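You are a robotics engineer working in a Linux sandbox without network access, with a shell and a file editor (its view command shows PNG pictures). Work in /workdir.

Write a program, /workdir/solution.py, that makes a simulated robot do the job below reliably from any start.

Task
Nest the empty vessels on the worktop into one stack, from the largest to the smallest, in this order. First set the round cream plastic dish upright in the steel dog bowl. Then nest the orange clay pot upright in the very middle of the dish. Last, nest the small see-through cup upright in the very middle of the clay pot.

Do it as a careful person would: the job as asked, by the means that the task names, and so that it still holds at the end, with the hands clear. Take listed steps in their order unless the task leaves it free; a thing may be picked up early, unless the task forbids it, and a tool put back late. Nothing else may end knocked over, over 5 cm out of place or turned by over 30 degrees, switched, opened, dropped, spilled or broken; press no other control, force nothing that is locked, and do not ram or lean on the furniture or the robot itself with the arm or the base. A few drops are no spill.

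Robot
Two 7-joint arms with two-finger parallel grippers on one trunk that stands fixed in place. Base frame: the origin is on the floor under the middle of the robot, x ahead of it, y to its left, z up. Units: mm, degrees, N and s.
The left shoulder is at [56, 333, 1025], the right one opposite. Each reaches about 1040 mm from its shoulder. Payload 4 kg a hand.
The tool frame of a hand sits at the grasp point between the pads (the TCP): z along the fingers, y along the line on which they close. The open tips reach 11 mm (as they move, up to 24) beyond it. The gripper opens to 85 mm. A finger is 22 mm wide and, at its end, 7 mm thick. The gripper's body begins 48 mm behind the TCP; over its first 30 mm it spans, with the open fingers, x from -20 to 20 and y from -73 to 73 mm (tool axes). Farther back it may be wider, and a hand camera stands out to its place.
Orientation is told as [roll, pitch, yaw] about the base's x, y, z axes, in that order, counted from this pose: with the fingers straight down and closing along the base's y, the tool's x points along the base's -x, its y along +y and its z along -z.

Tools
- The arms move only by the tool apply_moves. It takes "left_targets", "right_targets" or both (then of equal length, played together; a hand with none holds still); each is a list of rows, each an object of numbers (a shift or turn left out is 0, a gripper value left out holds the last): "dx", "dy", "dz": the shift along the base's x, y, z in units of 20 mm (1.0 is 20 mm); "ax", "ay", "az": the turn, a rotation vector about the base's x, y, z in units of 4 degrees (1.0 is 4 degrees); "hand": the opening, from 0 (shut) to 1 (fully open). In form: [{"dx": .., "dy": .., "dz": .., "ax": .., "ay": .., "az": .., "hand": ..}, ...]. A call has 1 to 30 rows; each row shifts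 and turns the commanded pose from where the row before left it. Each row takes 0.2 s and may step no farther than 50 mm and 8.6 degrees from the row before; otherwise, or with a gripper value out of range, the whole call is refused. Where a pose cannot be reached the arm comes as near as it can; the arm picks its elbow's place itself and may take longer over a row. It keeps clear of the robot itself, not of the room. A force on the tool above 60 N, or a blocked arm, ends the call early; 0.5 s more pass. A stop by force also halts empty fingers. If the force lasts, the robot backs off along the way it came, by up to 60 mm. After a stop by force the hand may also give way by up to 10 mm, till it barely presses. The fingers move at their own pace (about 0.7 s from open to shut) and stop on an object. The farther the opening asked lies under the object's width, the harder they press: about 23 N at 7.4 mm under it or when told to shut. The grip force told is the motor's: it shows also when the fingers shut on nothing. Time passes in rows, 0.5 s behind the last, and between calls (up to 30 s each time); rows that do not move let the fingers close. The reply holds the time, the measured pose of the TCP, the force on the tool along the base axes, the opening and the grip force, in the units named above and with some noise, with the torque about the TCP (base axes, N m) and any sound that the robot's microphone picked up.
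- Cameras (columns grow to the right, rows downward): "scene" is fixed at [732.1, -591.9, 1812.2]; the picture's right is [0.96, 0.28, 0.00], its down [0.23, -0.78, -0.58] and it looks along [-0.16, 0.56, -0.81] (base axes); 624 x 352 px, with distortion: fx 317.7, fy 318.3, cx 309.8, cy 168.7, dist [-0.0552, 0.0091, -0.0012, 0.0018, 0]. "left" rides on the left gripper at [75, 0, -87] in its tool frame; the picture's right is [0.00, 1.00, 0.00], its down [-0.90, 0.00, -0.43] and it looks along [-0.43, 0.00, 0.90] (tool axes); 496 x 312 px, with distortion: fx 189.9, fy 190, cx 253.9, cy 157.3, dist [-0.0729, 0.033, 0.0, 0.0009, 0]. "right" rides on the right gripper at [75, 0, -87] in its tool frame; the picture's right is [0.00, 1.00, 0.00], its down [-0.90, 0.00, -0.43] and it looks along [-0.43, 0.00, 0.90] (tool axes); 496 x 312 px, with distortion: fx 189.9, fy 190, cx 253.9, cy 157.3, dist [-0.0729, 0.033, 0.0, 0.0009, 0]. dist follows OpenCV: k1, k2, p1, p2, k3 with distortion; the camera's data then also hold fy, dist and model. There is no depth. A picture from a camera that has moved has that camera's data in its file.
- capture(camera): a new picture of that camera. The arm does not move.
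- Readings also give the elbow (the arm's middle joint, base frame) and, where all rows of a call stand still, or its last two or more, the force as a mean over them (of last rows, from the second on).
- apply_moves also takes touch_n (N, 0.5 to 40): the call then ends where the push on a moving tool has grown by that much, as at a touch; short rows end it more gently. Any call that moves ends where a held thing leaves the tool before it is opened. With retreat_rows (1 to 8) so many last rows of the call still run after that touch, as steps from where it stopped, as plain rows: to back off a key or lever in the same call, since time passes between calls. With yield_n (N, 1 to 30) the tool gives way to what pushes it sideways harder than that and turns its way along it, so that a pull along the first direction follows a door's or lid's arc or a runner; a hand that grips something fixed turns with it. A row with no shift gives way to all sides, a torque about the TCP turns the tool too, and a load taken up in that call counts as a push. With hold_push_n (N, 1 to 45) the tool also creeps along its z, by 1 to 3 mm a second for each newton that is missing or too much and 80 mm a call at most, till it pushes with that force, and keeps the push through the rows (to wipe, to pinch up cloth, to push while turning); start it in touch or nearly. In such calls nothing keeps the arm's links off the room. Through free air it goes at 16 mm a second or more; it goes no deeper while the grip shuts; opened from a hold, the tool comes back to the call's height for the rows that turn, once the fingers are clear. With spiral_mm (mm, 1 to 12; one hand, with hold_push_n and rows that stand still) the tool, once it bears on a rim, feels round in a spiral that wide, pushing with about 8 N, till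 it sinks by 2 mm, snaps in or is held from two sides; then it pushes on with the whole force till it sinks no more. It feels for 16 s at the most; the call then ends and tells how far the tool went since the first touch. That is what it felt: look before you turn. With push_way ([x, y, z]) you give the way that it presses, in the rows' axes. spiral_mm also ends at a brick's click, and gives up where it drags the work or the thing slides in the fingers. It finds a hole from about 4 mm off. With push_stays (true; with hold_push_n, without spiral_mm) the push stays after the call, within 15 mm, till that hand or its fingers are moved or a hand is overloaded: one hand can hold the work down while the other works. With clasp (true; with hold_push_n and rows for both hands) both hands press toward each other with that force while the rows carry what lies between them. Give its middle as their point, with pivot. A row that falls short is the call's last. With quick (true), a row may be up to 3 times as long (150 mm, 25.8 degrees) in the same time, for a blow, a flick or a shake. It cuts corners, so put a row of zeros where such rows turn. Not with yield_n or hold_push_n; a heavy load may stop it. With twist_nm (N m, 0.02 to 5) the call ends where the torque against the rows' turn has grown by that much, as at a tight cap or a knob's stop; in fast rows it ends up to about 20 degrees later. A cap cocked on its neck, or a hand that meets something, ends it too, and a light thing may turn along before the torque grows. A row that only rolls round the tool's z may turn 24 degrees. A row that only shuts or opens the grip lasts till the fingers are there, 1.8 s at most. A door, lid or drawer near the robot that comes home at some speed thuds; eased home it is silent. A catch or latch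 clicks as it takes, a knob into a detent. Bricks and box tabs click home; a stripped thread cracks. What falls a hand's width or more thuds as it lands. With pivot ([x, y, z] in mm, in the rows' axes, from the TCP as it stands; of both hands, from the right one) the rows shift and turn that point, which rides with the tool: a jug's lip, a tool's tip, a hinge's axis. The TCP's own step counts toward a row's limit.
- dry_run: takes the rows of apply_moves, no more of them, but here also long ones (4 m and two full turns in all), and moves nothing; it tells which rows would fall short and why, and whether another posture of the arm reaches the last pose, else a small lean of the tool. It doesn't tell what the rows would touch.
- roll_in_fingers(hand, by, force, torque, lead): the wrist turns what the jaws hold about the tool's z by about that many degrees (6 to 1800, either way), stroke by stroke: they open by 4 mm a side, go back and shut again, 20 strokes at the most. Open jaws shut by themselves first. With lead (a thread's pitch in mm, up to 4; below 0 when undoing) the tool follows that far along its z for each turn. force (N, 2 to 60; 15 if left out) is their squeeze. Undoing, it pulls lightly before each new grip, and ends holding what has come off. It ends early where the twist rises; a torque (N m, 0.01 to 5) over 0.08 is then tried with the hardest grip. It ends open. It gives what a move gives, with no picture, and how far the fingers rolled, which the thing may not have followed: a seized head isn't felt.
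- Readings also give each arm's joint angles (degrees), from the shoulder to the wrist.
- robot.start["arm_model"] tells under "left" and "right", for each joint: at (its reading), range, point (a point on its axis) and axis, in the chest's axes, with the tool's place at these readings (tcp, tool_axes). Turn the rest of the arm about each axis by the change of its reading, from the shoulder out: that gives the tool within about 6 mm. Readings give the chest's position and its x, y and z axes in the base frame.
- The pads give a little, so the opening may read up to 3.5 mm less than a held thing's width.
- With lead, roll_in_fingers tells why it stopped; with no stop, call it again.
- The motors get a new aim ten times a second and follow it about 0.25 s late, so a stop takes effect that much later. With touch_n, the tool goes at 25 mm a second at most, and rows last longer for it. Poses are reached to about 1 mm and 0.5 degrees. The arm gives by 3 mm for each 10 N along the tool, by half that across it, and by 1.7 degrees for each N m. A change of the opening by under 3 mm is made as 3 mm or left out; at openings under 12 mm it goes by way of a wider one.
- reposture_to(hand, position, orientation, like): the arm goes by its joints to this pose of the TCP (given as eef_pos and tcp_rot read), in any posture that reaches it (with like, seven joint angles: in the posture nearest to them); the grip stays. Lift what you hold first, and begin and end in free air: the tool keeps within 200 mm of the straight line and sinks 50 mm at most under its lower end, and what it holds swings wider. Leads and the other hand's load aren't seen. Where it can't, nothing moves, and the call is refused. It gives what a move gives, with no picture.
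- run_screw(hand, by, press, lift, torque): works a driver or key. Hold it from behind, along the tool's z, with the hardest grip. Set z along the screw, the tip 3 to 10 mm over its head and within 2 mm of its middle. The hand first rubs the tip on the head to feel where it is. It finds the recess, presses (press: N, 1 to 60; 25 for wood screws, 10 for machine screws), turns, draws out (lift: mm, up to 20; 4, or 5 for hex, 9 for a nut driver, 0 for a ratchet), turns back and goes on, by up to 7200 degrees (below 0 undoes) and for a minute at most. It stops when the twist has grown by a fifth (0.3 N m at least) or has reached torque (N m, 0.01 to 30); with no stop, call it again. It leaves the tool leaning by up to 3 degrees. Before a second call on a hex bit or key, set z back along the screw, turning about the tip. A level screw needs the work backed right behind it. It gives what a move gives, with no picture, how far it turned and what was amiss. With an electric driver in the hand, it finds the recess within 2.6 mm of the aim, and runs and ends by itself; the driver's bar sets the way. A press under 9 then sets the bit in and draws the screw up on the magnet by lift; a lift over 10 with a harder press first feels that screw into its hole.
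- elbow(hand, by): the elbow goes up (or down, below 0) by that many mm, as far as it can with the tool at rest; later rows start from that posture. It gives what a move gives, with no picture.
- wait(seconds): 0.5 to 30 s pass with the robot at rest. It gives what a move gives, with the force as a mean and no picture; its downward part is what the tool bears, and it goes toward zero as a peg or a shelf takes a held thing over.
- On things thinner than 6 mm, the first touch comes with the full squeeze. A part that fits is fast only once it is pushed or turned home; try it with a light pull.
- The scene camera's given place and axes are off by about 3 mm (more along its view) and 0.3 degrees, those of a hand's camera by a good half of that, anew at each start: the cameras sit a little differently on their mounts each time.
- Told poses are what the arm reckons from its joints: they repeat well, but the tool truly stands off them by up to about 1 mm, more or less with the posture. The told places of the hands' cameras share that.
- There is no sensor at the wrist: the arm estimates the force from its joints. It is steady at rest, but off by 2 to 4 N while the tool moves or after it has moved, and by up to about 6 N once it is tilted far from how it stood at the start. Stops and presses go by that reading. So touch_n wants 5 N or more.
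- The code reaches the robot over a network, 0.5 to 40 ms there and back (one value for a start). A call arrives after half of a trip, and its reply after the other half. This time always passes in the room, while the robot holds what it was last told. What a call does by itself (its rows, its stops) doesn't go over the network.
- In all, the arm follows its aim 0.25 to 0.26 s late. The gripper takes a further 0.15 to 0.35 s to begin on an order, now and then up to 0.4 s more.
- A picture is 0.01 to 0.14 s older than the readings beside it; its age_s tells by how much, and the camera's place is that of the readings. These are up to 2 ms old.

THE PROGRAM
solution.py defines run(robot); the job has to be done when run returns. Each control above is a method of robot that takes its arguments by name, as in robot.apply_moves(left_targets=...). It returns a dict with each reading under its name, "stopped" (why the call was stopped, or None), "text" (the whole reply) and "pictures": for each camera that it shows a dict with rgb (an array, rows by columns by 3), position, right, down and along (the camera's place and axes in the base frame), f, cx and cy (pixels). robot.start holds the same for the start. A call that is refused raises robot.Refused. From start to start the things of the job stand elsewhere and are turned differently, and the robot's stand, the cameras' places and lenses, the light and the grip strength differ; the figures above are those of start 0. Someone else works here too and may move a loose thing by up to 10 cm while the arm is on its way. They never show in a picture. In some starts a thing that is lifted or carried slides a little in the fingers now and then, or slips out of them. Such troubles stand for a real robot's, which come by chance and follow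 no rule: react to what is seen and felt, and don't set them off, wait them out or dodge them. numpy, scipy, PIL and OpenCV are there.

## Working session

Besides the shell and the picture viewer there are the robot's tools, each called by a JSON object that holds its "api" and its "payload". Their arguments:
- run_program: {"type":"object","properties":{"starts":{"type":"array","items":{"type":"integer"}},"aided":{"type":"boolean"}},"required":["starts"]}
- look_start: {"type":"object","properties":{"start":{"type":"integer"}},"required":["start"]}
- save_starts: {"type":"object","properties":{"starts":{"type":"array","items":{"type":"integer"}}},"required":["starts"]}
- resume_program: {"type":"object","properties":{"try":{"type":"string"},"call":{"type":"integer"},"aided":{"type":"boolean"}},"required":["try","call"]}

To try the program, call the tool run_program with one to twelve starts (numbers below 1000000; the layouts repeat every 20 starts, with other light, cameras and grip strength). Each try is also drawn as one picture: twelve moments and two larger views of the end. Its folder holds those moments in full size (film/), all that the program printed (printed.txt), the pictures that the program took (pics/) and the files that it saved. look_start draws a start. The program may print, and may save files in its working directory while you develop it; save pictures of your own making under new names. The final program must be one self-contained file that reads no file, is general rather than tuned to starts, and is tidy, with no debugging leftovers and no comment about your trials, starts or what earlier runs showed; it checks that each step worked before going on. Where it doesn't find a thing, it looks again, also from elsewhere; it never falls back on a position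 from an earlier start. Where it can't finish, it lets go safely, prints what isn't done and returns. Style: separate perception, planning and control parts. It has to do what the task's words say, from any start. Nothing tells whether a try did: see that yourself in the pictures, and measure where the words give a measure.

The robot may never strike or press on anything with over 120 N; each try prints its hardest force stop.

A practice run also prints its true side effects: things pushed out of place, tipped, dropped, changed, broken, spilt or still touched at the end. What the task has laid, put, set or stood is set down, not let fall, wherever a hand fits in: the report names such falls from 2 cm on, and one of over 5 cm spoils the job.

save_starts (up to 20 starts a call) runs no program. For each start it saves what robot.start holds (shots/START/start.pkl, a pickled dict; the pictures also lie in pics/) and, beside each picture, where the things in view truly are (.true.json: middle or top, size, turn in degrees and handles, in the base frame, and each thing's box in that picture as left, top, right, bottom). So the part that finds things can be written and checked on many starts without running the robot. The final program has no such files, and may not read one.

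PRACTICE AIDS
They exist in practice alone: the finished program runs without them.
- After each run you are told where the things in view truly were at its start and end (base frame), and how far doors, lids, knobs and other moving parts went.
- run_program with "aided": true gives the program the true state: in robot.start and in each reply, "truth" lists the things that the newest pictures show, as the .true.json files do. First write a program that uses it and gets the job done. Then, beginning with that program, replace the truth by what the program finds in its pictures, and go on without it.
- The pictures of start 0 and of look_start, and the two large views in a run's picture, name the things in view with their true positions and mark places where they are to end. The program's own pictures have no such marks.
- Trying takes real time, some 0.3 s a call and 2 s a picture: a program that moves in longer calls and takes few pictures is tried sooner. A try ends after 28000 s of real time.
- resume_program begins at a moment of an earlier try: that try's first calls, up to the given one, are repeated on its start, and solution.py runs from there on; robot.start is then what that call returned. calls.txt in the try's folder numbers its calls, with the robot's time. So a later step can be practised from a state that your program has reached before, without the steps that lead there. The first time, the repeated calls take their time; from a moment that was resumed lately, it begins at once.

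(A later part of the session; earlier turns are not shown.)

```bash
cd /workdir && cat dev/parts/30_plan.py
```

```text
# ----------------------------------------------------------------------------------------------
# Planning
# ----------------------------------------------------------------------------------------------

WALL_THICKNESS = 6.0
LEAST_GAP = 5.0          # no plan comes nearer than this to anything
EASY_GAP = 22.0          # plans that keep this much room count as equally safe
APPROACH = 45.0          # the straight way along the fingers into a grasp
LIFT = 14.0              # a vessel is first lifted by this much and looked at
HOVER = 14.0             # room between a carried vessel's foot and the rim below it


def postures(hand, at, axes):
    """The elbow-up joint angles for tool poses (arrays), and a strain for each: 0 where the pose is
    comfortable, growing toward the joints' ends, infinite out of reach."""
    reach = at - WRIST_TO_TCP * axes[..., 2] - SHOULDER[hand]
    span, level = np.linalg.norm(reach, axis=-1), np.hypot(reach[..., 0], reach[..., 1])
    swing = np.arctan2(reach[..., 1], reach[..., 0])
    bend = np.arccos(np.clip((span ** 2 - UPPER_ARM ** 2 - FOREARM ** 2) / (2 * UPPER_ARM * FOREARM), -1, 1))
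    pitch = np.arctan2(level, reach[..., 2]) - np.arctan2(FOREARM * np.sin(bend), UPPER_ARM + FOREARM * np.cos(bend))
    forearm = Rotation.from_euler("ZY", np.stack([swing, pitch + bend], -1).reshape(-1, 2)).as_matrix()
    wrist = np.swapaxes(forearm.reshape(axes.shape), -1, -2) @ axes * [-1, -1, 1]
    twist = np.arctan2(wrist[..., 1, 2], wrist[..., 0, 2])
    flex = np.arccos(np.clip(wrist[..., 2, 2], -1, 1))
    roll = np.arctan2(wrist[..., 2, 1], -wrist[..., 2, 0])
    side = 1 if hand == "left" else -1
    joints = np.degrees(np.stack([-side * swing, pitch, 0 * swing, bend, side * twist, flex, side * roll], -1))
    strain = np.zeros(span.shape)
    for joint, easy, end in ((1, 12, -12), (3, 42, 16), (3, 120, 138), (5, 30, 12), (5, 100, 112)):
        strain = np.maximum(strain, (joints[..., joint] - easy) / (end - easy))
    for joint, easy, end in ((4, 70, 140), (6, 115, 160)):
        strain = np.maximum(strain, (np.abs(joints[..., joint]) - easy) / (end - easy))
    return joints, np.where(strain < 1, strain, np.inf)


def arrays(poses):
    return np.array([pose.at for pose in poses]), np.array([pose.axes for pose in poses])


def strain_along(hand, way):
    """The worst strain on a way of close poses; infinite if a joint would have to jump."""
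    joints, strain = postures(hand, *arrays(way))
    return strain.max() if np.abs(np.diff(joints, axis=0)).max(initial=0) < 90 else np.inf


def vessel_balls(vessel):
    """A vessel's outside as balls (x, y, z, radius) in its own frame."""
    count = int(vessel.radius / 2.5)
    rings = [circle(vessel.radius_at(height) - 4, height, count)
             for height in (4, vessel.height / 2, vessel.height - 4)]
    rings.append(circle(vessel.radius / 2, vessel.height - 4, count // 2))
    points = np.vstack(rings)
    return np.column_stack([points, np.full(len(points), 4.0)])


def distance_to_solid(outside, above):
    """The distance to an upright solid, from how far a point is outside its side and above its top."""
    return np.hypot(np.maximum(outside, 0), np.maximum(above, 0)) + np.minimum(np.maximum(outside, above), 0)


class Room:
    """Where the corner's clutter and the vessels are believed to be."""

    def __init__(self, corner):
        self.corner = corner
        self.vessels = {}
        self.cord = cKDTree(corner + cord_points())

    def with_vessel_at(self, vessel, place):
        """A copy of the room in which one vessel stands elsewhere."""
        room = copy(self)
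        room.vessels = {**self.vessels, vessel: Pose.upright(place)}
        return room

    def gap(self, at, axes, balls, without=(), worktop=True):
        """For each pose (arrays), the least gap between balls that ride with it and the room."""
        points = at[..., None, :] + balls[:, :3] @ np.swapaxes(axes, -1, -2)
        x, y, z = np.moveaxis(points - self.corner, -1, 0)
        gaps = [BACK_WALL_X - x, SIDE_WALL_Y - y] + ([z + 6] if worktop else [])
        gaps.append(np.minimum(self.cord.query(points, distance_upper_bound=90)[0], 90) - CORD_RADIUS)
        for (mx, my), radius, height in CLUTTER:
            gaps.append(distance_to_solid(np.hypot(x - mx, y - my) - radius, z - height))
        for vessel, pose in self.vessels.items():
            if vessel not in without:
                x, y, z = np.moveaxis((points - pose.at) @ pose.axes, -1, 0)
                outside = np.hypot(x, y) - vessel.radius_at(z)
                gaps.append(distance_to_solid(outside, np.maximum(z - vessel.height, -z)))
        return (np.min(gaps, axis=0) - balls[:, 3]).min(axis=-1)

    def inland(self, places):
        """How far places are from the worktop's front edge and from the sink."""
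        local = places - self.corner
        return np.minimum(local[..., 0] - FRONT_EDGE_X, local[..., 1] - SINK_Y)

    def headroom_gap(self, vessel, places):
        """The gap round a vessel that stands at these places and is lifted straight up from them."""
        at = places[..., None, :] + np.arange(0, 81, 20)[:, None] * UP
        axes = np.broadcast_to(np.eye(3), at.shape + (3,))
        return self.gap(at, axes, vessel_balls(vessel), (vessel,), worktop=False).min(axis=-1)

    def free_places(self, vessel, near):
        """Places with room to set a vessel down and take it again, the nearest first."""
        grid = np.array(list(product(np.arange(FRONT_EDGE_X, BACK_WALL_X, 30), np.arange(SINK_Y, 60, 30), [0])))
        places = self.corner + grid
        places = places[self.inland(places) > vessel.radius + 35]
        places = places[self.headroom_gap(vessel, places) > 35]
        return places[np.argsort(np.linalg.norm((places - near)[:, :2], axis=1))]


def crowding(gap):
    """A cost that is 0 with ample room, 1 at the least gap allowed and infinite below it."""
    return np.where(gap < LEAST_GAP, np.inf, np.maximum(EASY_GAP - gap, 0) / (EASY_GAP - LEAST_GAP))


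@dataclass(frozen=True)
class Grasp:
    """A way to hold a vessel: the tool in the vessel's frame, the openings to come with and to hold
    with, the widths that a good hold reads, and how much it is disliked."""
    tool: Pose
    loose: float
    tight: float
    widths: tuple
    cost: float


def rim_pinches(vessel, slope, loose):
    """One finger inside and one outside the wall, with the pads flat on it."""
    grasps, depth = [], 16.0
    for azimuth, slant, flip in product(range(0, 360, 12), (0, -12, 12, -24, 24, -36, 36), (1, -1)):
        out, along = heading(azimuth), heading(azimuth + 90)
        normal = rotation(slope * along) @ out
        down = np.cross(along, normal)
        fingers = rotation(slant * normal) @ down
        tips = out * (vessel.radius - WALL_THICKNESS / 2) + UP * vessel.height + down * depth / 2
        tips += fingers * depth / 2 / np.cos(np.radians(slant))
        axes = np.column_stack([np.cross(flip * normal, fingers), flip * normal, fingers])
        tool = Pose(tips, axes).backed(tip_reach(WALL_THICKNESS))
        camera_below = max(0.0, -axes[2, 0])
        grasps.append(Grasp(tool, loose, 0.0, (2.0, 12.0), (slant / 36) ** 2 + 3 * camera_below))
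    return grasps


def inside_grips(vessel, leans):
    """Both finger tips spread against the inside of the wall, so that nothing stands out round it."""
    grasps, depth, width = [], 16.0, 29.0
    for azimuth, lean in product(range(0, 360, 12), leans):
        tips = Pose(UP * (vessel.height - depth), leaning(azimuth, lean))
        grasps.append(Grasp(tips.backed(tip_reach(width)), 13.0, width + 9, (width - 4, width + 12), (lean / 20) ** 2))
    return grasps


def grasps_for(vessel, nesting):
    if vessel is CUP:
        return inside_grips(CUP, range(0, 19 if nesting else 37, 6))
    return rim_pinches(DISH, 20, 26) if vessel is DISH else rim_pinches(POT, 0, 26)


@dataclass(frozen=True)
class Transfer:
    """Taking a vessel with one hand and turning it by `turn` about the upright on its way."""
    hand: str
    grasp: Grasp
    turn: float


def carry_ways(start, goal, turn):
    """Ways of an upright vessel from one place to another, as corner poses, the simplest first."""
    sideways = np.cross(UP, unit(on_worktop(goal) - on_worktop(start)))
    for height, detour, climb in product((0, 25, 50), (0, 60, -60, 130, -130), (0.0, 0.5, 1.0)):
        top = max(start[2], goal[2]) + height
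        first, last = np.append(start[:2], top), np.append(goal[:2], top)
        middle = (first + last) / 2 + detour * sideways
        places = (start, first + climb * (middle - first), middle, last, goal)
        yield [Pose(at, rotation(part * turn * UP)) for at, part in zip(places, (0, climb / 2, 0.5, 1, 1))]


def plan_carry(room, hand, vessel, hold, opening, start, goal, turn):
    """The tool's poses that carry a vessel clear of all else, or None. `hold` is the tool in the
    frame of the upright vessel."""
    for corners in carry_ways(start, goal, turn):
        way = between(corners, 20, 7)
        tools = [pose @ hold for pose in way]
        if np.isinf(strain_along(hand, tools)) or room.inland(arrays(way)[0]).min() < min(room.inland(start), 60) - 5:
            continue
        gaps = np.minimum(room.gap(*arrays(way), vessel_balls(vessel), (vessel,), worktop=False),
                          room.gap(*arrays(tools), hand_balls(opening), (vessel,)))
        if gaps.min() >= min(gaps[0], gaps[-1], 10) - 2:
            return tools
    return None


def plan_transfer(room, vessel, rest, hover, nesting):
    """The best way to take a standing vessel over `hover` down to `rest`, or None."""
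    grasps = grasps_for(vessel, nesting)
    foot = room.vessels[vessel].at
    offsets, axes = arrays([grasp.tool for grasp in grasps])
    backs = np.linspace(0, 2 * APPROACH, 7)[:, None, None]
    entry, entry_axes = foot + offsets - backs * axes[..., 2], np.broadcast_to(axes, (len(backs),) + axes.shape)
    costs = np.array([grasp.cost for grasp in grasps])
    costs = costs + 2 * crowding(room.gap(entry, entry_axes, hand_balls(grasps[0].loose), (vessel,)).min(axis=0))
    turns = np.arange(-120, 121, 15)
    spins = rotation(turns[:, None] * UP)[:, None]
    spun_offsets, spun_axes = (spins @ offsets[..., None])[..., 0], spins @ axes
    options = []
    for hand in SHOULDER:
        take = postures(hand, entry, entry_axes)[1].max(axis=0)
        put = np.maximum(*(postures(hand, at + spun_offsets, spun_axes)[1] for at in (rest, hover + 12 * UP)))
        total = costs + take ** 2 + 1.5 * put ** 2 + np.abs(turns)[:, None] / 200
        options += [(total[i, k], hand, k, turns[i]) for i, k in zip(*np.nonzero(np.isfinite(total)))]
    for _, hand, k, turn in sorted(options)[:600:6]:
        grasp = grasps[k]
        if plan_carry(room, hand, vessel, grasp.tool, grasp.widths[1], foot + LIFT * UP, hover, turn):
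            return Transfer(hand, grasp, float(turn))
    return None


def nest_places(room, below):
    """Where a vessel's foot rests in the one below it, and where it hovers over all the stack's rims."""
    stack = STACK[:STACK.index(below) + 1]
    foot = room.vessels[below].at
    top = max(room.vessels[vessel].at[2] + vessel.height for vessel in stack)
    return foot + below.floor * UP, np.append(foot[:2], top + HOVER)


def plan_relay(room, vessel, wanted):
    """A transfer to the nearest free place that is `wanted`, and that place; or None."""
    for place in room.free_places(vessel, room.vessels[vessel].at):
        if wanted(place):
            transfer = plan_transfer(room, vessel, place, place + LIFT * UP, nesting=False)
            if transfer:
                return transfer, place
    return None


def hooks(vessel):
    """Tool poses, in the vessel's frame, whose shut fingers just touch the inside of its wall at +x."""
    found, balls, radii = [], hand_balls(0)[:20], np.arange(20.0, vessel.radius)
    top = np.array([vessel.radius - WALL_THICKNESS / 2, vessel.height - WALL_THICKNESS / 2])
    wall = np.array([vessel.radius_at(0) - WALL_THICKNESS / 2, 0]) - top
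    for azimuth, lean, roll in product(range(120, 241, 20), (15, 25, 35, 45), range(0, 360, 30)):
        tool = Pose(UP * (vessel.height - 17), leaning(azimuth, lean, roll)).backed(tip_reach(0))
        points = tool.points(balls[:, :3]) + radii[:, None, None] * heading(0)
        flat = np.stack([np.hypot(points[..., 0], points[..., 1]), points[..., 2]], -1) - top
        nearest = np.clip(flat @ wall / (wall @ wall), 0, 1)[..., None] * wall
        gaps = (np.linalg.norm(flat - nearest, axis=-1) - balls[:, 3]).min(axis=1)
        found.append(tool.shifted(radii[np.argmax(gaps < WALL_THICKNESS / 2)] * heading(0)))
    return found


@dataclass(frozen=True)
class Drag:
    """Drawing a vessel over the worktop: the tool where it touches the wall, and the shift."""
    hand: str
    tool: Pose
    shift: np.ndarray

    PLAY = 8.0  # the fingers go in and out this far from the wall

    @property
    def entry(self):
        return self.tool.shifted(-self.PLAY * unit(self.shift))


def plan_drag(room, vessel):
    """The best way to draw a vessel out to where it can be lifted, or None."""
    foot, body, shut = room.vessels[vessel].at, vessel_balls(vessel), hand_balls(0)
    offsets, axes = arrays(hooks(vessel))
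    lengths = np.arange(0.0, 171, 10)
    goals = []
    for azimuth in range(0, 360, 6):
        places = foot + lengths[:, None] * heading(azimuth)
        gaps = room.gap(places, np.broadcast_to(np.eye(3), places.shape + (3,)), body, (vessel,), worktop=False)
        passable = np.minimum.accumulate(gaps) >= min(gaps[0], LEAST_GAP) - 2
        passable &= room.inland(places) > vessel.radius + 20
        costs = np.where(passable, 3 * crowding(room.headroom_gap(vessel, places)) + lengths / 200, np.inf)
        if np.isfinite(costs.min()):
            goals.append((costs.min(), azimuth, lengths[costs.argmin()]))
    best, least = None, np.inf
    for cost, azimuth, length in sorted(goals)[:12]:
        spin, out = rotation(azimuth * UP), heading(azimuth)
        touch, spun = foot + offsets @ spin.T, spin @ axes
        stops = [touch + along * out for along in np.linspace(0, length, 6)]
        stops += [touch + along * out - back * spun[..., 2]
                  for along, back in product((-Drag.PLAY, length - Drag.PLAY), (0, 20, 40, 65, 90))]
        stops, stop_axes = np.array(stops), np.broadcast_to(spun, (len(stops),) + spun.shape)
        tight = crowding(room.gap(stops, stop_axes, shut, (vessel,)).min(axis=0))
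        for hand in SHOULDER:
            total = cost + 3 * tight + postures(hand, stops, stop_axes)[1].max(axis=0) ** 2 + 2 * (1 + spun[:, 2, 2])
            k = total.argmin()
            if total[k] < least:
                best, least = Drag(hand, Pose(touch[k], spun[k]), length * out), total[k]
    return best


def gate(hand, tool):
    """A pose in free air, high and toward the shoulder, from which a straight way leads to `tool`."""
    wrist = tool.backed(WRIST_TO_TCP).at - SHOULDER[hand]
    level = np.hypot(wrist[0], wrist[1])
    inward = -unit(wrist * [1, 1, 0]) * max(level - 430, 0)
    return tool.shifted(inward + UP * max(WORKTOP_Z + 230 - tool.at[2], 0))


def parking(hand):
    """Where a hand waits: off the worktop and out of the scene camera's way."""
    azimuth, distance, height = (-8, 330, 1230) if hand == "left" else (-62, 340, 1170)
    return Pose(SHOULDER[hand] * [1, 1, 0] + distance * heading(azimuth) + height * UP, leaning(azimuth, 8))
```

```bash
cd /workdir && cat dev/parts/20_perception.py dev/parts/40_control.py
```

```text
# ----------------------------------------------------------------------------------------------
# Perception
# ----------------------------------------------------------------------------------------------

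CHANNEL_WEIGHTS = np.array([1.0, 3.0, 3.0], np.float32)
COLOUR_LEEWAY = np.array([0.3, 0.04, 0.04], np.float32)
RIM_PIECES = 28
NEAR, FAR = 0.9, 1.6
EDGE = lambda i, s, o: s * s / (s * s + 0.5 * (i * i + o * o) + 0.17 ** 2)


class View:
    """A picture with its camera. `worktop` holds points that give the colour of reference, and
    `fingers` the corners of convex bodies that block the sight."""

    def __init__(self, picture, worktop, fingers=()):
        self.eye = np.asarray(picture["position"], float)
        self.axes = np.column_stack([picture["right"], picture["down"], picture["along"]])
        self.focal = np.array([picture["f"], picture.get("fy", picture["f"])])
        self.centre = np.array([picture["cx"], picture["cy"]])
        self.distortion = picture.get("dist", np.zeros(5))
        rgb = cv2.GaussianBlur(np.asarray(picture["rgb"], np.float32), (0, 0), 0.6)
        red, green, blue = np.moveaxis(np.log(rgb + 10), -1, 0)
        clear = np.ones(red.shape, np.float32)
        for corners in fingers:
            cv2.fillConvexPoly(clear, cv2.convexHull(self.project(corners).round().astype(np.int32)), 0)
        self.layers = np.dstack([(red + green + blue) / 3, red - green, blue - green, clear])
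        colours, seen = self.sample(self.project(worktop))
        self.layers[..., :3] -= np.median(colours[seen] if seen.sum() > 30 else self.layers[clear > 0, :3], axis=0)

    def project(self, points):
        x, y, depth = np.moveaxis((points - self.eye) @ self.axes, -1, 0)
        depth = np.maximum(depth, np.hypot(x, y) / 3)
        x, y = x / depth, y / depth
        k1, k2, p1, p2, k3 = self.distortion
        square = x * x + y * y
        radial = 1 + square * (k1 + square * (k2 + square * k3)) + 2 * (p2 * x + p1 * y)
        return np.stack([x * radial + p2 * square, y * radial + p1 * square], -1) * self.focal + self.centre

    def sample(self, pixels):
        """The colours at these pixels, and whether they lie in the picture and clear of the hand."""
        flat = pixels.reshape(-1, 2).astype(np.float32)
        rows = np.pad(flat, ((0, -len(flat) % 1024), (0, 0))).reshape(-1, 1024, 2)
        values = cv2.remap(self.layers, rows, None, cv2.INTER_LINEAR).reshape(-1, 4)[:len(flat)]
        values = values.reshape(pixels.shape[:-1] + (4,))
        return values[..., :3], values[..., 3] > 0.99

    def pixels_per_mm(self, points):
        return self.focal[0] / np.linalg.norm(points - self.eye, axis=-1)


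def outline(vessel, at, axes, eye):
    """For each pose (arrays), the starts and ends of short pieces along a vessel's rim, sides and
    foot, and which of them are edges as seen from the eye. They run round it in one sense."""
    x, y, z = np.moveaxis((eye - at)[:, None] @ axes, -1, 0)
    facing = np.arccos(np.clip((vessel.foot_radius + vessel.flare * z) / np.hypot(x, y), -1, 1))
    rim_span = np.where(z > vessel.height, 2 * np.pi, -2 * facing)
    foot_span = np.where(z > 0, 2 * facing, 2 * facing - 2 * np.pi)
    bearing, starts, ends = np.arctan2(y, x), [], []

    def trace(angles, heights, inset=0.0):
        angles, heights = np.broadcast_arrays(bearing + angles, heights)
        radii = vessel.radius_at(heights) - inset
        local = np.stack([radii * np.cos(angles), radii * np.sin(angles), heights], -1)
        corners = at[:, None] + local @ np.swapaxes(axes, -1, -2)
        starts.append(corners[:, :-1])
        ends.append(corners[:, 1:])

    trace(facing + rim_span * np.linspace(0, 1, RIM_PIECES + 1), vessel.height, vessel.lip)
    trace(-facing, np.linspace(vessel.height, 0, 4))
    trace(-facing + foot_span * np.linspace(0, 1, 11), 0.0)
    trace(facing, np.linspace(0, vessel.height, 4))
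    starts, ends = np.hstack(starts), np.hstack(ends)
    return starts, ends, (np.arange(starts.shape[1]) < RIM_PIECES) | ((facing > 0) & (vessel.lip == 0))


def hidden_by(vessel, pose, points, eye):
    """Whether a vessel's wall stands between these points and the eye."""
    start = (points - pose.at) @ pose.axes
    ray = (eye - pose.at) @ pose.axes - start
    radius, growth = vessel.foot_radius + vessel.flare * start[..., 2], vessel.flare * ray[..., 2]
    a = ray[..., 0] ** 2 + ray[..., 1] ** 2 - growth ** 2
    b = start[..., 0] * ray[..., 0] + start[..., 1] * ray[..., 1] - radius * growth
    c = start[..., 0] ** 2 + start[..., 1] ** 2 - radius ** 2
    hidden = np.zeros(a.shape, bool)
    with np.errstate(invalid="ignore", divide="ignore"):
        for sign in (-1, 1):
            part = (sign * np.sqrt(b * b - a * c) - b) / a
            height = start[..., 2] + part * ray[..., 2]
            hidden |= (part > 0) & (part < 1) & (height > 0) & (height < vessel.height)
    return hidden


def across_pieces(view, starts, ends, offsets):
    """The mean colours beside line pieces, at these offsets (pixels) to their right; whether all of
    them are seen; and the pieces' lengths in the picture."""
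    first, last = view.project(starts).astype(np.float32), view.project(ends).astype(np.float32)
    lengths = np.linalg.norm(last - first, axis=-1)
    right = (last - first)[..., ::-1] * np.float32([-1, 1]) / (lengths[..., None] + 1e-6)
    beside = first + offsets[..., None].astype(np.float32) * right
    parts = (0.125, 0.375, 0.625, 0.875)
    samples = [view.sample(beside + part * (last - first)) for part in parts]
    colours = sum(values for values, _ in samples) / len(parts)
    return colours, np.all([clear for _, clear in samples], axis=(0, 1)), lengths


def outline_match(view, vessel, at, axes, others, slack):
    """For each pose (arrays), how well the picture shows the vessel there: the share of its outline
    that is an edge with the vessel's colour inside, and the share of the outline that is in sight.
    An edge counts if it lies within about `slack` mm."""
    starts, ends, shows = outline(vessel, at, axes, view.eye)
    near = np.maximum(slack * view.pixels_per_mm(starts), NEAR)
    colours, seen, lengths = across_pieces(view, starts, ends, np.array([-near - FAR, -near, near, near + FAR]))
    for other, pose in others.items():
        seen &= ~hidden_by(other, pose, (starts + ends) / 2, view.eye)
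    inner, step, outer = np.linalg.norm(np.diff(colours, axis=0) * CHANNEL_WEIGHTS, axis=-1)
    edge = EDGE(inner, step, outer)
    low, high = np.array(vessel.colours, np.float32).T
    off = np.abs(colours[:2] - np.clip(colours[:2], low, high)) / COLOUR_LEEWAY
    fitting = np.exp(-0.5 * (off ** 2).sum(axis=-1)).max(axis=0)
    weights = lengths * shows / ((lengths * shows).sum(axis=1, keepdims=True) + 1e-6)
    return (weights * seen * edge * fitting).sum(axis=1), (weights * seen).sum(axis=1)


def likeness(views, vessel, at, axes, others, slack):
    """How much the pictures look like the vessel at each of these poses, from 0 to about 0.8."""
    scores = []
    for first in range(0, len(at), 2000):
        part = slice(first, first + 2000)
        match, sight = np.sum([outline_match(view, vessel, at[part], axes[part], others, slack) for view in views], 0)
        scores.append(match / np.maximum(sight, 0.3 + 0.25 * sight))
    return np.concatenate(scores)


SLIDING = np.eye(6)[:2]  # the ways in which a pose may be varied: shifts and turns, one to a row


def refine(views, vessel, pose, others, freedoms=SLIDING, steps=(3.0, 1.5, 0.7, 0.3)):
    """The pose nearby that fits the pictures best, and its likeness. It turns about the rim's middle."""
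    grid = np.array(list(product((0, -1, 1), repeat=len(freedoms)))) @ freedoms
    for step in steps:
        for _ in range(5):
            axes = rotation(step * grid[:, 3:]) @ pose.axes
            at = pose.at + step * grid[:, :3] + vessel.height * (pose.axis - axes[..., 2])
            scores = likeness(views, vessel, at, axes, others, step)
            best = scores.argmax()
            pose = Pose(at[best], axes[best])
            if best == 0:
                break
    return pose, float(scores[best])


def search(views, vessel, at, axes, others, slack, freedoms=SLIDING):
    """The best fit that the most likely of these poses lead to, and its likeness."""
    scores = likeness(views, vessel, at, axes, others, slack)
    fits = []
    for _ in range(4):
        best = scores.argmax()
        fits.append(refine(views, vessel, Pose(at[best], axes[best]), others, freedoms))
        rims = at + vessel.height * axes[..., 2]
        scores[np.linalg.norm(at - at[best], axis=1) + np.linalg.norm(rims - rims[best], axis=1) < 5 * slack] = 0
    return max(fits, key=lambda fit: fit[1])


def places_around(middle, radius, step):
    """A level grid of places within a radius."""
    line = np.arange(-(radius // step), radius // step + 1) * step
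    offsets = np.array(list(product(line, line, [0.0])))
    return middle + offsets[np.linalg.norm(offsets, axis=1) <= radius]


def upright_axes(places):
    return np.broadcast_to(np.eye(3), places.shape + (3,))
# ----------------------------------------------------------------------------------------------
# Control
# ----------------------------------------------------------------------------------------------

class Setback(Exception):
    """A step did not go as planned; the job looks again and plans anew."""


class Arms:
    """Moves the hands and keeps their newest readings."""

    def __init__(self, robot):
        self.robot = robot
        self.readings = robot.start

    def pose(self, hand):
        turn = Rotation.from_euler("xyz", self.readings[hand + "_tcp_rot"], degrees=True)
        return Pose(np.array(self.readings[hand + "_eef_pos"], float), turn.as_matrix() @ FINGERS_DOWN)

    def width(self, hand):
        return float(self.readings[hand + "_width"])

    def picture(self, camera):
        return self.robot.capture(camera=camera)["pictures"][camera]

    def _play(self, hand, rows, **limits):
        self.readings = self.robot.apply_moves(**{hand + "_targets": rows}, **limits)
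        return self.readings["stopped"]

    def follow(self, hand, poses, step=30.0, touch=None):
        """Go straight from pose to pose. Returns why the move was stopped, or None."""
        way = between([self.pose(hand)] + list(poses), step, 7.0)
        rows = []
        for start, end in zip(way, way[1:]):
            values = np.append((end.at - start.at) / 20, turn_between(start.axes, end.axes) / 4)
            rows.append(dict(zip(("dx", "dy", "dz", "ax", "ay", "az"), map(float, values))))
        for first in range(0, len(rows), 30):
            stopped = self._play(hand, rows[first:first + 30], **({"touch_n": touch} if touch else {}))
            if stopped:
                return stopped
        return None

    def miss(self, hand, pose):
        """How far the tool is from a pose, with a degree counting as 2 mm."""
        now = self.pose(hand)
        return max(np.linalg.norm(now.at - pose.at), 2 * np.linalg.norm(turn_between(now.axes, pose.axes)))

    def move(self, hand, poses, step=30.0, touch=None, within=4.0):
        """Like follow, but it has to arrive."""
        stopped = self.follow(hand, poses, step, touch)
        for _ in range(2):
            if not stopped and self.miss(hand, poses[-1]) > within:
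                stopped = self.follow(hand, poses[-1:], step, touch)
        if stopped or self.miss(hand, poses[-1]) > within + 3:
            raise Setback(f"the {hand} hand did not arrive: {stopped or 'it fell short'}")

    def swing(self, hand, pose):
        """Go through free air into the elbow-up posture for a pose."""
        joints = postures(hand, pose.at, pose.axes)[0]
        angles = Rotation.from_matrix(pose.axes @ FINGERS_DOWN).as_euler("xyz", degrees=True)
        try:
            self.readings = self.robot.reposture_to(
                hand=hand, position=pose.at.tolist(), orientation=angles.tolist(), like=joints.tolist())
        except self.robot.Refused as refusal:
            raise Setback(f"the {hand} arm found no way: {refusal}") from refusal
        self.move_on_if_short(hand, pose)

    def move_on_if_short(self, hand, pose):
        if self.readings["stopped"] or self.miss(hand, pose) > 10:
            raise Setback(f"the {hand} arm was held up: {self.readings['stopped']}")

    def set_opening(self, hand, opening):
        self._play(hand, [{"hand": opening / FULL_OPENING}] * 2)

    def rest(self, seconds):
        self.readings = self.robot.wait(seconds=seconds)
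```

```bash
cd /workdir && cat dev/aided_job.py dev/common.py dev/data.py dev/pdev.py dev/t_local.py
```

```text
import pickle, time, builtins
def print(*a):
    with open('log.txt','a') as f: builtins.print(*a,file=f)
    if str(a[0]).startswith(('SETBACK','TIPPED','relay','clear')): builtins.print(*a)
NAMES={BOWL:'dog bowl',DISH:'soaking dish',POT:'clay pot',CUP:'dosing cup'}
class Spy:
    def __init__(s,robot):
        s.r=robot; s.start=robot.start; s.Refused=robot.Refused; s.T={}; s.n=0; s.last=robot.start; s.tag=''; s.eat(robot.start,'start')
    def eat(s,r,what):
        if 'time' in r: s.last=r
        for t in r.get('truth',[]):
            if t['name'] in NAMES.values():
                o=s.T.get(t['name'])
                if o and (np.abs(np.array(o['centre'])-t['centre']).max()>1.5 or abs(o['tilt']-t['tilt'])>1): print('      *',t['name'],[int(v) for v in t['centre']],'tilt',t['tilt'],'yaw',t['yaw'],t['foot_top_z'])
                s.T[t['name']]=t
    def __getattr__(s,name):
        def f(**kw):
            r=getattr(s.r,name)(**kw)
            if name=='capture':
                pickle.dump(dict(pic=r['pictures'][kw['camera']],cam=kw['camera'],tag=s.tag,truth={**s.T,**{t['name']:t for t in r.get('truth',[])}},readings={k:v for k,v in s.last.items() if k not in('pictures','truth','arm_model')}),open('snap_%03d_%s_%s.pkl'%(s.n,kw['camera'],s.tag),'wb')); s.n+=1
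            elif name!='dry_run':
                h=kw.get('hand') or ('left' if 'left_targets' in kw else 'right')
                print('  t%.1f'%r['time'],name[:4],h[0],r[h+'_eef_pos'],'F',r[h+'_force'],'w',r[h+'_width'],'J',[round(j) for j in r[h+'_joint angles']],r['stopped'] or '',{k:v for k,v in r.items() if 'short' in k or 'sound' in k or 'hear' in k} or '')
            s.eat(r,name); return r
        return f
def run(robot):
    spy=Spy(robot); arms=Arms(spy)
    def truth(v):
        t=spy.T[NAMES[v]]; return Pose.upright(np.array(t['centre'][:2]+[(t['foot_top_z'][0]+t['foot_top_z'][1]-v.height)/2]))
    def look(cam,tag):
        spy.tag=tag; arms.picture(cam)
        for v in STACK: room.vessels[v]=truth(v)
    room=Room(on_worktop(truth(DISH).at))
    def park(h):
        if arms.miss(h,parking(h))>20: arms.swing(h,parking(h))
    def come(h,tool,opening,v):
        park('left' if h=='right' else 'right')
        far=tool.backed(2*APPROACH)
        arms.swing(h,gate(h,far)); arms.set_opening(h,opening); look(h,'gate_'+v.name[-3:])
        was=room.vessels[v].at
        arms.move(h,[far]); look(h,'far_'+v.name[-3:])
        arms.move(h,[tool.backed(APPROACH)]); look(h,'near_'+v.name[-3:])
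    def leave(h):
        far=arms.pose(h).backed(2*APPROACH)
        arms.move(h,[far]); look(h,'left'); arms.move(h,[gate(h,far)]); look(h,'leftgate')
    park('right'); park('left'); look('scene','parked')
    def transfer(v,below,t,rest,hover):
        h=t.hand; g=t.grasp; was=room.vessels[v]; tool=was@g.tool
        print('transfer',v.name,h,'turn',t.turn,'lean %.0f'%(180-tool.tilt),'cost %.2f'%g.cost,np.round(g.tool.at))
        come(h,tool,g.loose,v)
        look(h,'near2')
        if apart(was.at,room.vessels[v].at)>4: leave(h); raise Setback('moved')
        arms.move(h,[tool],touch=8); look(h,'in_'+v.name[-3:])
        arms.set_opening(h,g.tight); look(h,'grip_'+v.name[-3:])
        try:
            arms.move(h,[tool.shifted(LIFT*UP)],step=7); look(h,'lift_'+v.name[-3:])
            hold=room.vessels[v].inverse()@arms.pose(h)
            way=plan_carry(room,h,v,hold,g.widths[1],room.vessels[v].at,hover,t.turn)
            if not way: raise Setback('no carry')
            k=len(way)*2//3
            arms.move(h,way[:k],step=20); look(h,'mid_'+v.name[-3:])
            arms.move(h,way[k:],step=20); look(h,'hover_'+v.name[-3:]); look('scene','hover')
            if apart(room.vessels[v].at,hover)>15: raise Setback('lost')
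            if below: rest=room.vessels[below].at+below.floor*UP
            d=(rest-room.vessels[v].at)*[1,1,0]
            arms.move(h,[arms.pose(h).shifted(d)],within=1)
            look(h,'over_'+v.name[-3:])
            d=rest-room.vessels[v].at
            if d[2]<-30:
                arms.follow(h,[arms.pose(h).shifted(d+15*UP)],touch=8); look(h,'low_'+v.name[-3:])
            d=rest-room.vessels[v].at
            arms.follow(h,[arms.pose(h).shifted(d-3*UP)],step=3,touch=6); look(h,'down_'+v.name[-3:])
        except Setback as e:
            look(h,'lost'); look('scene','lost'); arms.set_opening(h,g.loose); leave(h); raise
        arms.set_opening(h,18 if v is not CUP else g.loose); look(h,'open_'+v.name[-3:])
        leave(h)
    for v,below in zip(STACK[1:],STACK):
        for attempt in range(6):
            look('scene','round')
            if spy.T[NAMES[v]]['tilt']>20: print('TIPPED',v.name); return
            if apart(room.vessels[v].at,room.vessels[below].at)<12: break
            try:
                t0=time.process_time()
                if v is DISH and room.headroom_gap(v,room.vessels[v].at)<2:
                    d=plan_drag(room,v); was=room.vessels[v]
                    print('drag',d and (d.hand,np.round(d.shift),np.round(d.tool.at),np.round(d.tool.axes,2).tolist()),time.process_time()-t0)
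                    if not d:
                        b=min((POT,CUP),key=lambda u:apart(room.vessels[u].at,was.at))
                        t,place=plan_relay(room,b,lambda p:apart(p,was.at)>300); print('clear',b.name,place)
                        transfer(b,None,t,place,place+LIFT*UP); continue
                    h=d.hand
                    come(h,d.entry,0,v)
                    if apart(was.at,room.vessels[v].at)>4: leave(h); raise Setback('moved')
                    arms.move(h,[d.entry],touch=8); look(h,'hooked')
                    arms.move(h,[d.tool.shifted(d.shift)],step=10); look(h,'dragged')
                    arms.move(h,[d.entry.shifted(d.shift)],step=10)
                    leave(h); continue
                rest,hover=nest_places(room,below)
                t=plan_transfer(room,v,rest,hover,True)
                if not t:
                    t,place=plan_relay(room,v,lambda p:apart(p,room.vessels[v].at)>50 and plan_transfer(room.with_vessel_at(v,p),v,rest,hover,True))
                    print('relay',place,time.process_time()-t0)
                    transfer(v,None,t,place,place+LIFT*UP)
                else:
                    print('planned',time.process_time()-t0)
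                    transfer(v,below,t,rest,hover)
            except Setback as e: print('SETBACK',e)
    park('right'); park('left'); look('scene','end')
    for v in STACK: print('END',v.name,spy.T[NAMES[v]]['centre'],spy.T[NAMES[v]]['tilt'],spy.T[NAMES[v]]['foot_top_z'])
import json,glob,pickle,time,os
D=os.path.dirname(os.path.abspath(__file__))
src=''.join(open(f).read() for f in sorted(glob.glob(D+'/parts/*.py')))
exec(compile(src,'solution','exec'))
NAMES={BOWL:'dog bowl',DISH:'soaking dish',POT:'clay pot',CUP:'dosing cup'}
def start_truth(s):
    th={}
    for c in ['left','right','scene']:
        for t in json.load(open(f'{D}/../shots/{s}/pics/000_{c}.true.json'))['things']: th[t['name']]=t
    return th
def foot(t,v): return np.array(t['centre'][:2]+[(t['foot_top_z'][0]+t['foot_top_z'][1]-v.height)/2])
def true_room(s):
    th=start_truth(s); room=Room(on_worktop(th['soaking dish']['centre']))
    for v in STACK: room.vessels[v]=Pose.upright(on_worktop(th[NAMES[v]]['centre']))
    return room
from common import *
def snaps(pattern, runs=('009','010','011')):
    for r in runs:
        for f in sorted(glob.glob(f'{D}/../runs/{r}_*/snap_{pattern}.pkl')):
            s=pickle.load(open(f,'rb')); s['name']=f.split('start')[-1].replace('/snap','').replace('.pkl',''); s['file']=f
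            s['feet']={v:foot(s['truth'][NAMES[v]],v) for v in STACK if NAMES[v] in s['truth']}
            yield s
def proj(p,P):
    q=(P-p['position'])@np.array([p['right'],p['down'],p['along']]).T
    x,y=q[...,0]/q[...,2],q[...,1]/q[...,2]; k1,k2,p1,p2,k3=p['dist']; r=x*x+y*y; k=1+r*(k1+r*(k2+r*k3))
    return np.stack([p['f']*(x*k+2*p1*x*y+p2*(r+2*x*x))+p['cx'],p['fy']*(y*k+p1*(r+2*y*y)+2*p2*x*y)+p['cy']],-1)
from data import *
from PIL import Image
AHEAD=np.array(list(product(range(450,850,12),range(-350,300,12),[910.])))
def tool_of(s):
    r=s['readings']; h=s['cam']
    return Pose(np.array(r[h+'_eef_pos']),Rotation.from_euler('xyz',r[h+'_tcp_rot'],degrees=True).as_matrix()@FINGERS_DOWN),r[h+'_width']
def view_of(s):
    if s['cam']=='scene': return View(s['pic'],AHEAD)
    t,w=tool_of(s); return View(s['pic'],AHEAD,[t.points(b) for b in finger_hulls(w)])
def draw(s,view,poses,k=2,col=(0,255,0),im=None):
    if im is None:
        im=cv2.resize(s['pic']['rgb'],None,fx=k,fy=k,interpolation=cv2.INTER_CUBIC)
        m=cv2.resize(view.layers[...,3],None,fx=k,fy=k)<0.5; im[m]=im[m]//2+np.uint8([90,0,90])
        cv2.putText(im,s['name'],(3,14),0,0.5,(255,0,255),1)
    for v,p in poses.items():
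        c,_,sh=outline(v,p.at[None],p.axes[None],view.eye); uv=(view.project(c[0])+0.5)*k-0.5
        for i in np.nonzero(sh[0])[0]: cv2.circle(im,uv[i].round().astype(int).tolist(),1,col,-1)
    return im
def grid_out(ims,cols,out='/tmp/a.png'):
    h=max(i.shape[0] for i in ims); w=max(i.shape[1] for i in ims); rows=-(-len(ims)//cols)
    M=np.zeros((rows*h,cols*w,3),np.uint8)
    for k,i in enumerate(ims): M[k//cols*h:k//cols*h+i.shape[0],k%cols*w:k%cols*w+i.shape[1]]=i
    Image.fromarray(M).save(out)
from pdev import *
import sys
from multiprocessing import Pool
rng=np.random.default_rng(0)
def job(f):
    s=pickle.load(open(f,'rb')); s['name']=f.split('start')[-1].replace('/snap','').replace('.pkl',''); s['feet']={v:foot(s['truth'][NAMES[v]],v) for v in STACK if NAMES[v] in s['truth']}
    view=view_of(s); out=[]; tag=s['name'].split('_',3)[3]
    for v in s['feet']:
        t=s['truth'][NAMES[v]]
        if t['tilt']>0 or min(abs(s['feet'][v][2]-z) for z in (910,914,918,922))>1: continue
        oth={u:Pose.upright(f) for u,f in s['feet'].items() if u is not v}; p=Pose.upright(s['feet'][v])
        sight=outline_match(view,v,p.at[None],p.axes[None],oth,1)[1][0]
        if sight<0.25: continue
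        g=places_around(p.at+[2,1,0],20,4); q,sc=search([view],v,g,upright_axes(g),oth,2.5)
        out.append((s['name'],tag,v.name,p.at[2]>912,sight,sc,*(q.at-p.at)[:2]))
    return out
if __name__=='__main__':
    F=[f for f in sorted(glob.glob('../runs/01[01]_*/snap_*.pkl')) if 'scene' not in f and any(k in f for k in sys.argv[1:])]
    R=sum(Pool(2).map(job,F),[]); pickle.dump(R,open('/tmp/R.pkl','wb'))
    G={}
    for r in R: G.setdefault((r[2],r[3],r[1]),[]).append(r)
    for k in sorted(G):
        a=np.array([r[4:] for r in G[k]]); e=np.hypot(a[:,2],a[:,3])
        if len(a)>5: print('%-9s %d %-10s n%3d sight %.2f/%.2f score %.2f/%.2f err %.1f/%.1f/%.1f'%(*k,len(a),a[:,0].min(),np.median(a[:,0]),a[:,1].min(),np.median(a[:,1]),np.median(e),np.percentile(e,90),e.max()),G[k][e.argmax()][0],'|',G[k][a[:,1].argmin()][0])
```

View /workdir/start0/pics/000_scene.png

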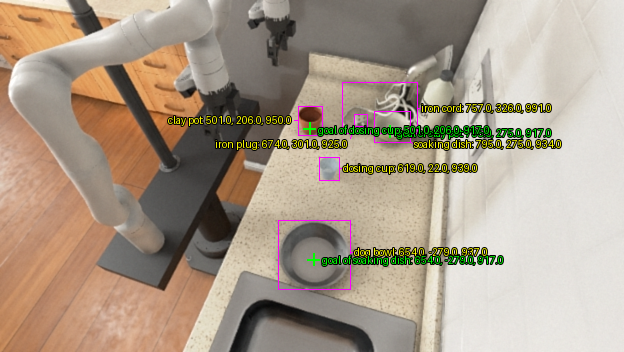

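```bash
cd /workdir && ls runs/010_start1 | head -120 | tr '\n' ' '; cat dev/snaps.py; cat dev/t_scene.py
```

```text
calls.txt film film.png pics printed.txt snap_000_scene_parked.pkl snap_001_scene_round.pkl snap_002_right_gate_ish.pkl snap_003_right_far_ish.pkl snap_004_right_near_ish.pkl snap_005_right_hooked.pkl snap_006_right_dragged.pkl snap_007_right_left.pkl snap_008_right_leftgate.pkl snap_009_scene_round.pkl snap_010_left_gate_ish.pkl snap_011_left_far_ish.pkl snap_012_left_near_ish.pkl snap_013_left_near2.pkl snap_014_left_in_ish.pkl snap_015_left_grip_ish.pkl snap_016_left_lift_ish.pkl snap_017_left_mid_ish.pkl snap_018_left_hover_ish.pkl snap_019_scene_hover.pkl snap_020_left_over_ish.pkl snap_021_left_low_ish.pkl snap_022_left_down_ish.pkl snap_023_left_open_ish.pkl snap_024_left_left.pkl snap_025_left_leftgate.pkl snap_026_scene_round.pkl snap_027_scene_round.pkl snap_028_right_gate_pot.pkl snap_029_right_far_pot.pkl snap_030_right_near_pot.pkl snap_031_right_near2.pkl snap_032_right_in_pot.pkl snap_033_right_grip_pot.pkl snap_034_right_lift_pot.pkl snap_035_right_mid_pot.pkl snap_036_right_hover_pot.pkl snap_037_scene_hover.pkl snap_038_right_over_pot.pkl snap_039_right_low_pot.pkl snap_040_right_down_pot.pkl snap_041_right_open_pot.pkl snap_042_right_left.pkl snap_043_right_leftgate.pkl snap_044_scene_round.pkl snap_045_scene_round.pkl snap_046_right_gate_cup.pkl snap_047_right_far_cup.pkl snap_048_right_near_cup.pkl snap_049_right_near2.pkl snap_050_right_in_cup.pkl snap_051_right_grip_cup.pkl snap_052_right_lift_cup.pkl snap_053_right_mid_cup.pkl snap_054_right_hover_cup.pkl snap_055_scene_hover.pkl snap_056_right_over_cup.pkl snap_057_right_low_cup.pkl snap_058_right_down_cup.pkl snap_059_right_open_cup.pkl snap_060_right_left.pkl snap_061_right_leftgate.pkl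 snap_062_scene_round.pkl snap_063_scene_end.pkl solution.py import pickle,glob,sys,numpy as np,cv2
from PIL import Image
def show(files,out,cols=3,scale=1.0):
    ims=[]
    for f in files:
        s=pickle.load(open(f,'rb')); im=s['pic']['rgb'].copy()
        im=cv2.resize(im,None,fx=scale,fy=scale,interpolation=cv2.INTER_CUBIC)
        cv2.putText(im,f.split('start')[-1].replace('/snap','').replace('.pkl',''),(3,12),0,0.4,(255,0,255),1)
        ims.append(im)
    h=max(i.shape[0] for i in ims); w=max(i.shape[1] for i in ims); rows=-(-len(ims)//cols)
    M=np.zeros((rows*h,cols*w,3),np.uint8)
    for k,i in enumerate(ims): M[k//cols*h:k//cols*h+i.shape[0],k%cols*w:k%cols*w+i.shape[1]]=i
    Image.fromarray(M).save(out)
if __name__=='__main__':
    show(sum([sorted(glob.glob(a)) for a in sys.argv[4:]],[]),sys.argv[1],int(sys.argv[2]),float(sys.argv[3]))
from pdev import *
import sys
for s in snaps(sys.argv[1] if sys.argv[1:] else '000*'):
    view=view_of(s); corner=on_worktop(s['feet'][DISH]); out=s['name'][:7]; t0=time.time()
    g=corner+np.array(list(product(np.arange(FRONT_EDGE_X,BACK_WALL_X-30,7),np.arange(SINK_Y,SIDE_WALL_Y-30,7),[0])))
    for v in STACK:
        p,sc=search([view],v,g,upright_axes(g),{},4)
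        g2=g[np.linalg.norm(g-s['feet'][v],axis=1)>25]
        p2,sc2=search([view],v,g2,upright_axes(g2),{},4)
        out+=f' | {v.name[-4:]} err {apart(p.at,s["feet"][v]):5.1f} sc {sc:.2f} 2nd {sc2:.2f} @{apart(p2.at,s["feet"][v]):3.0f}'
    print(out,'%.1fs'%(time.time()-t0))
```

```bash
cd /workdir/dev && python3 snaps.py /tmp/a.png 4 0.9 '../runs/010_start1/snap_0*_near_ish.pkl' '../runs/010_start1/snap_0*_lift_ish.pkl' '../runs/010_start1/snap_0*_over_ish.pkl' '../runs/010_start1/snap_0*_near_pot.pkl' '../runs/010_start1/snap_0*_lift_pot.pkl' '../runs/010_start1/snap_0*_over_pot.pkl' '../runs/010_start1/snap_0*_low_pot.pkl' '../runs/010_start1/snap_042*' '../runs/010_start1/snap_043*' '../runs/010_start1/snap_0*_near_cup.pkl' '../runs/010_start1/snap_0*_lift_cup.pkl' '../runs/010_start1/snap_0*_over_cup.pkl' '../runs/010_start1/snap_0*_low_cup.pkl' '../runs/010_start1/snap_060*' '../runs/010_start1/snap_061*'
```

```text
(no output)
```

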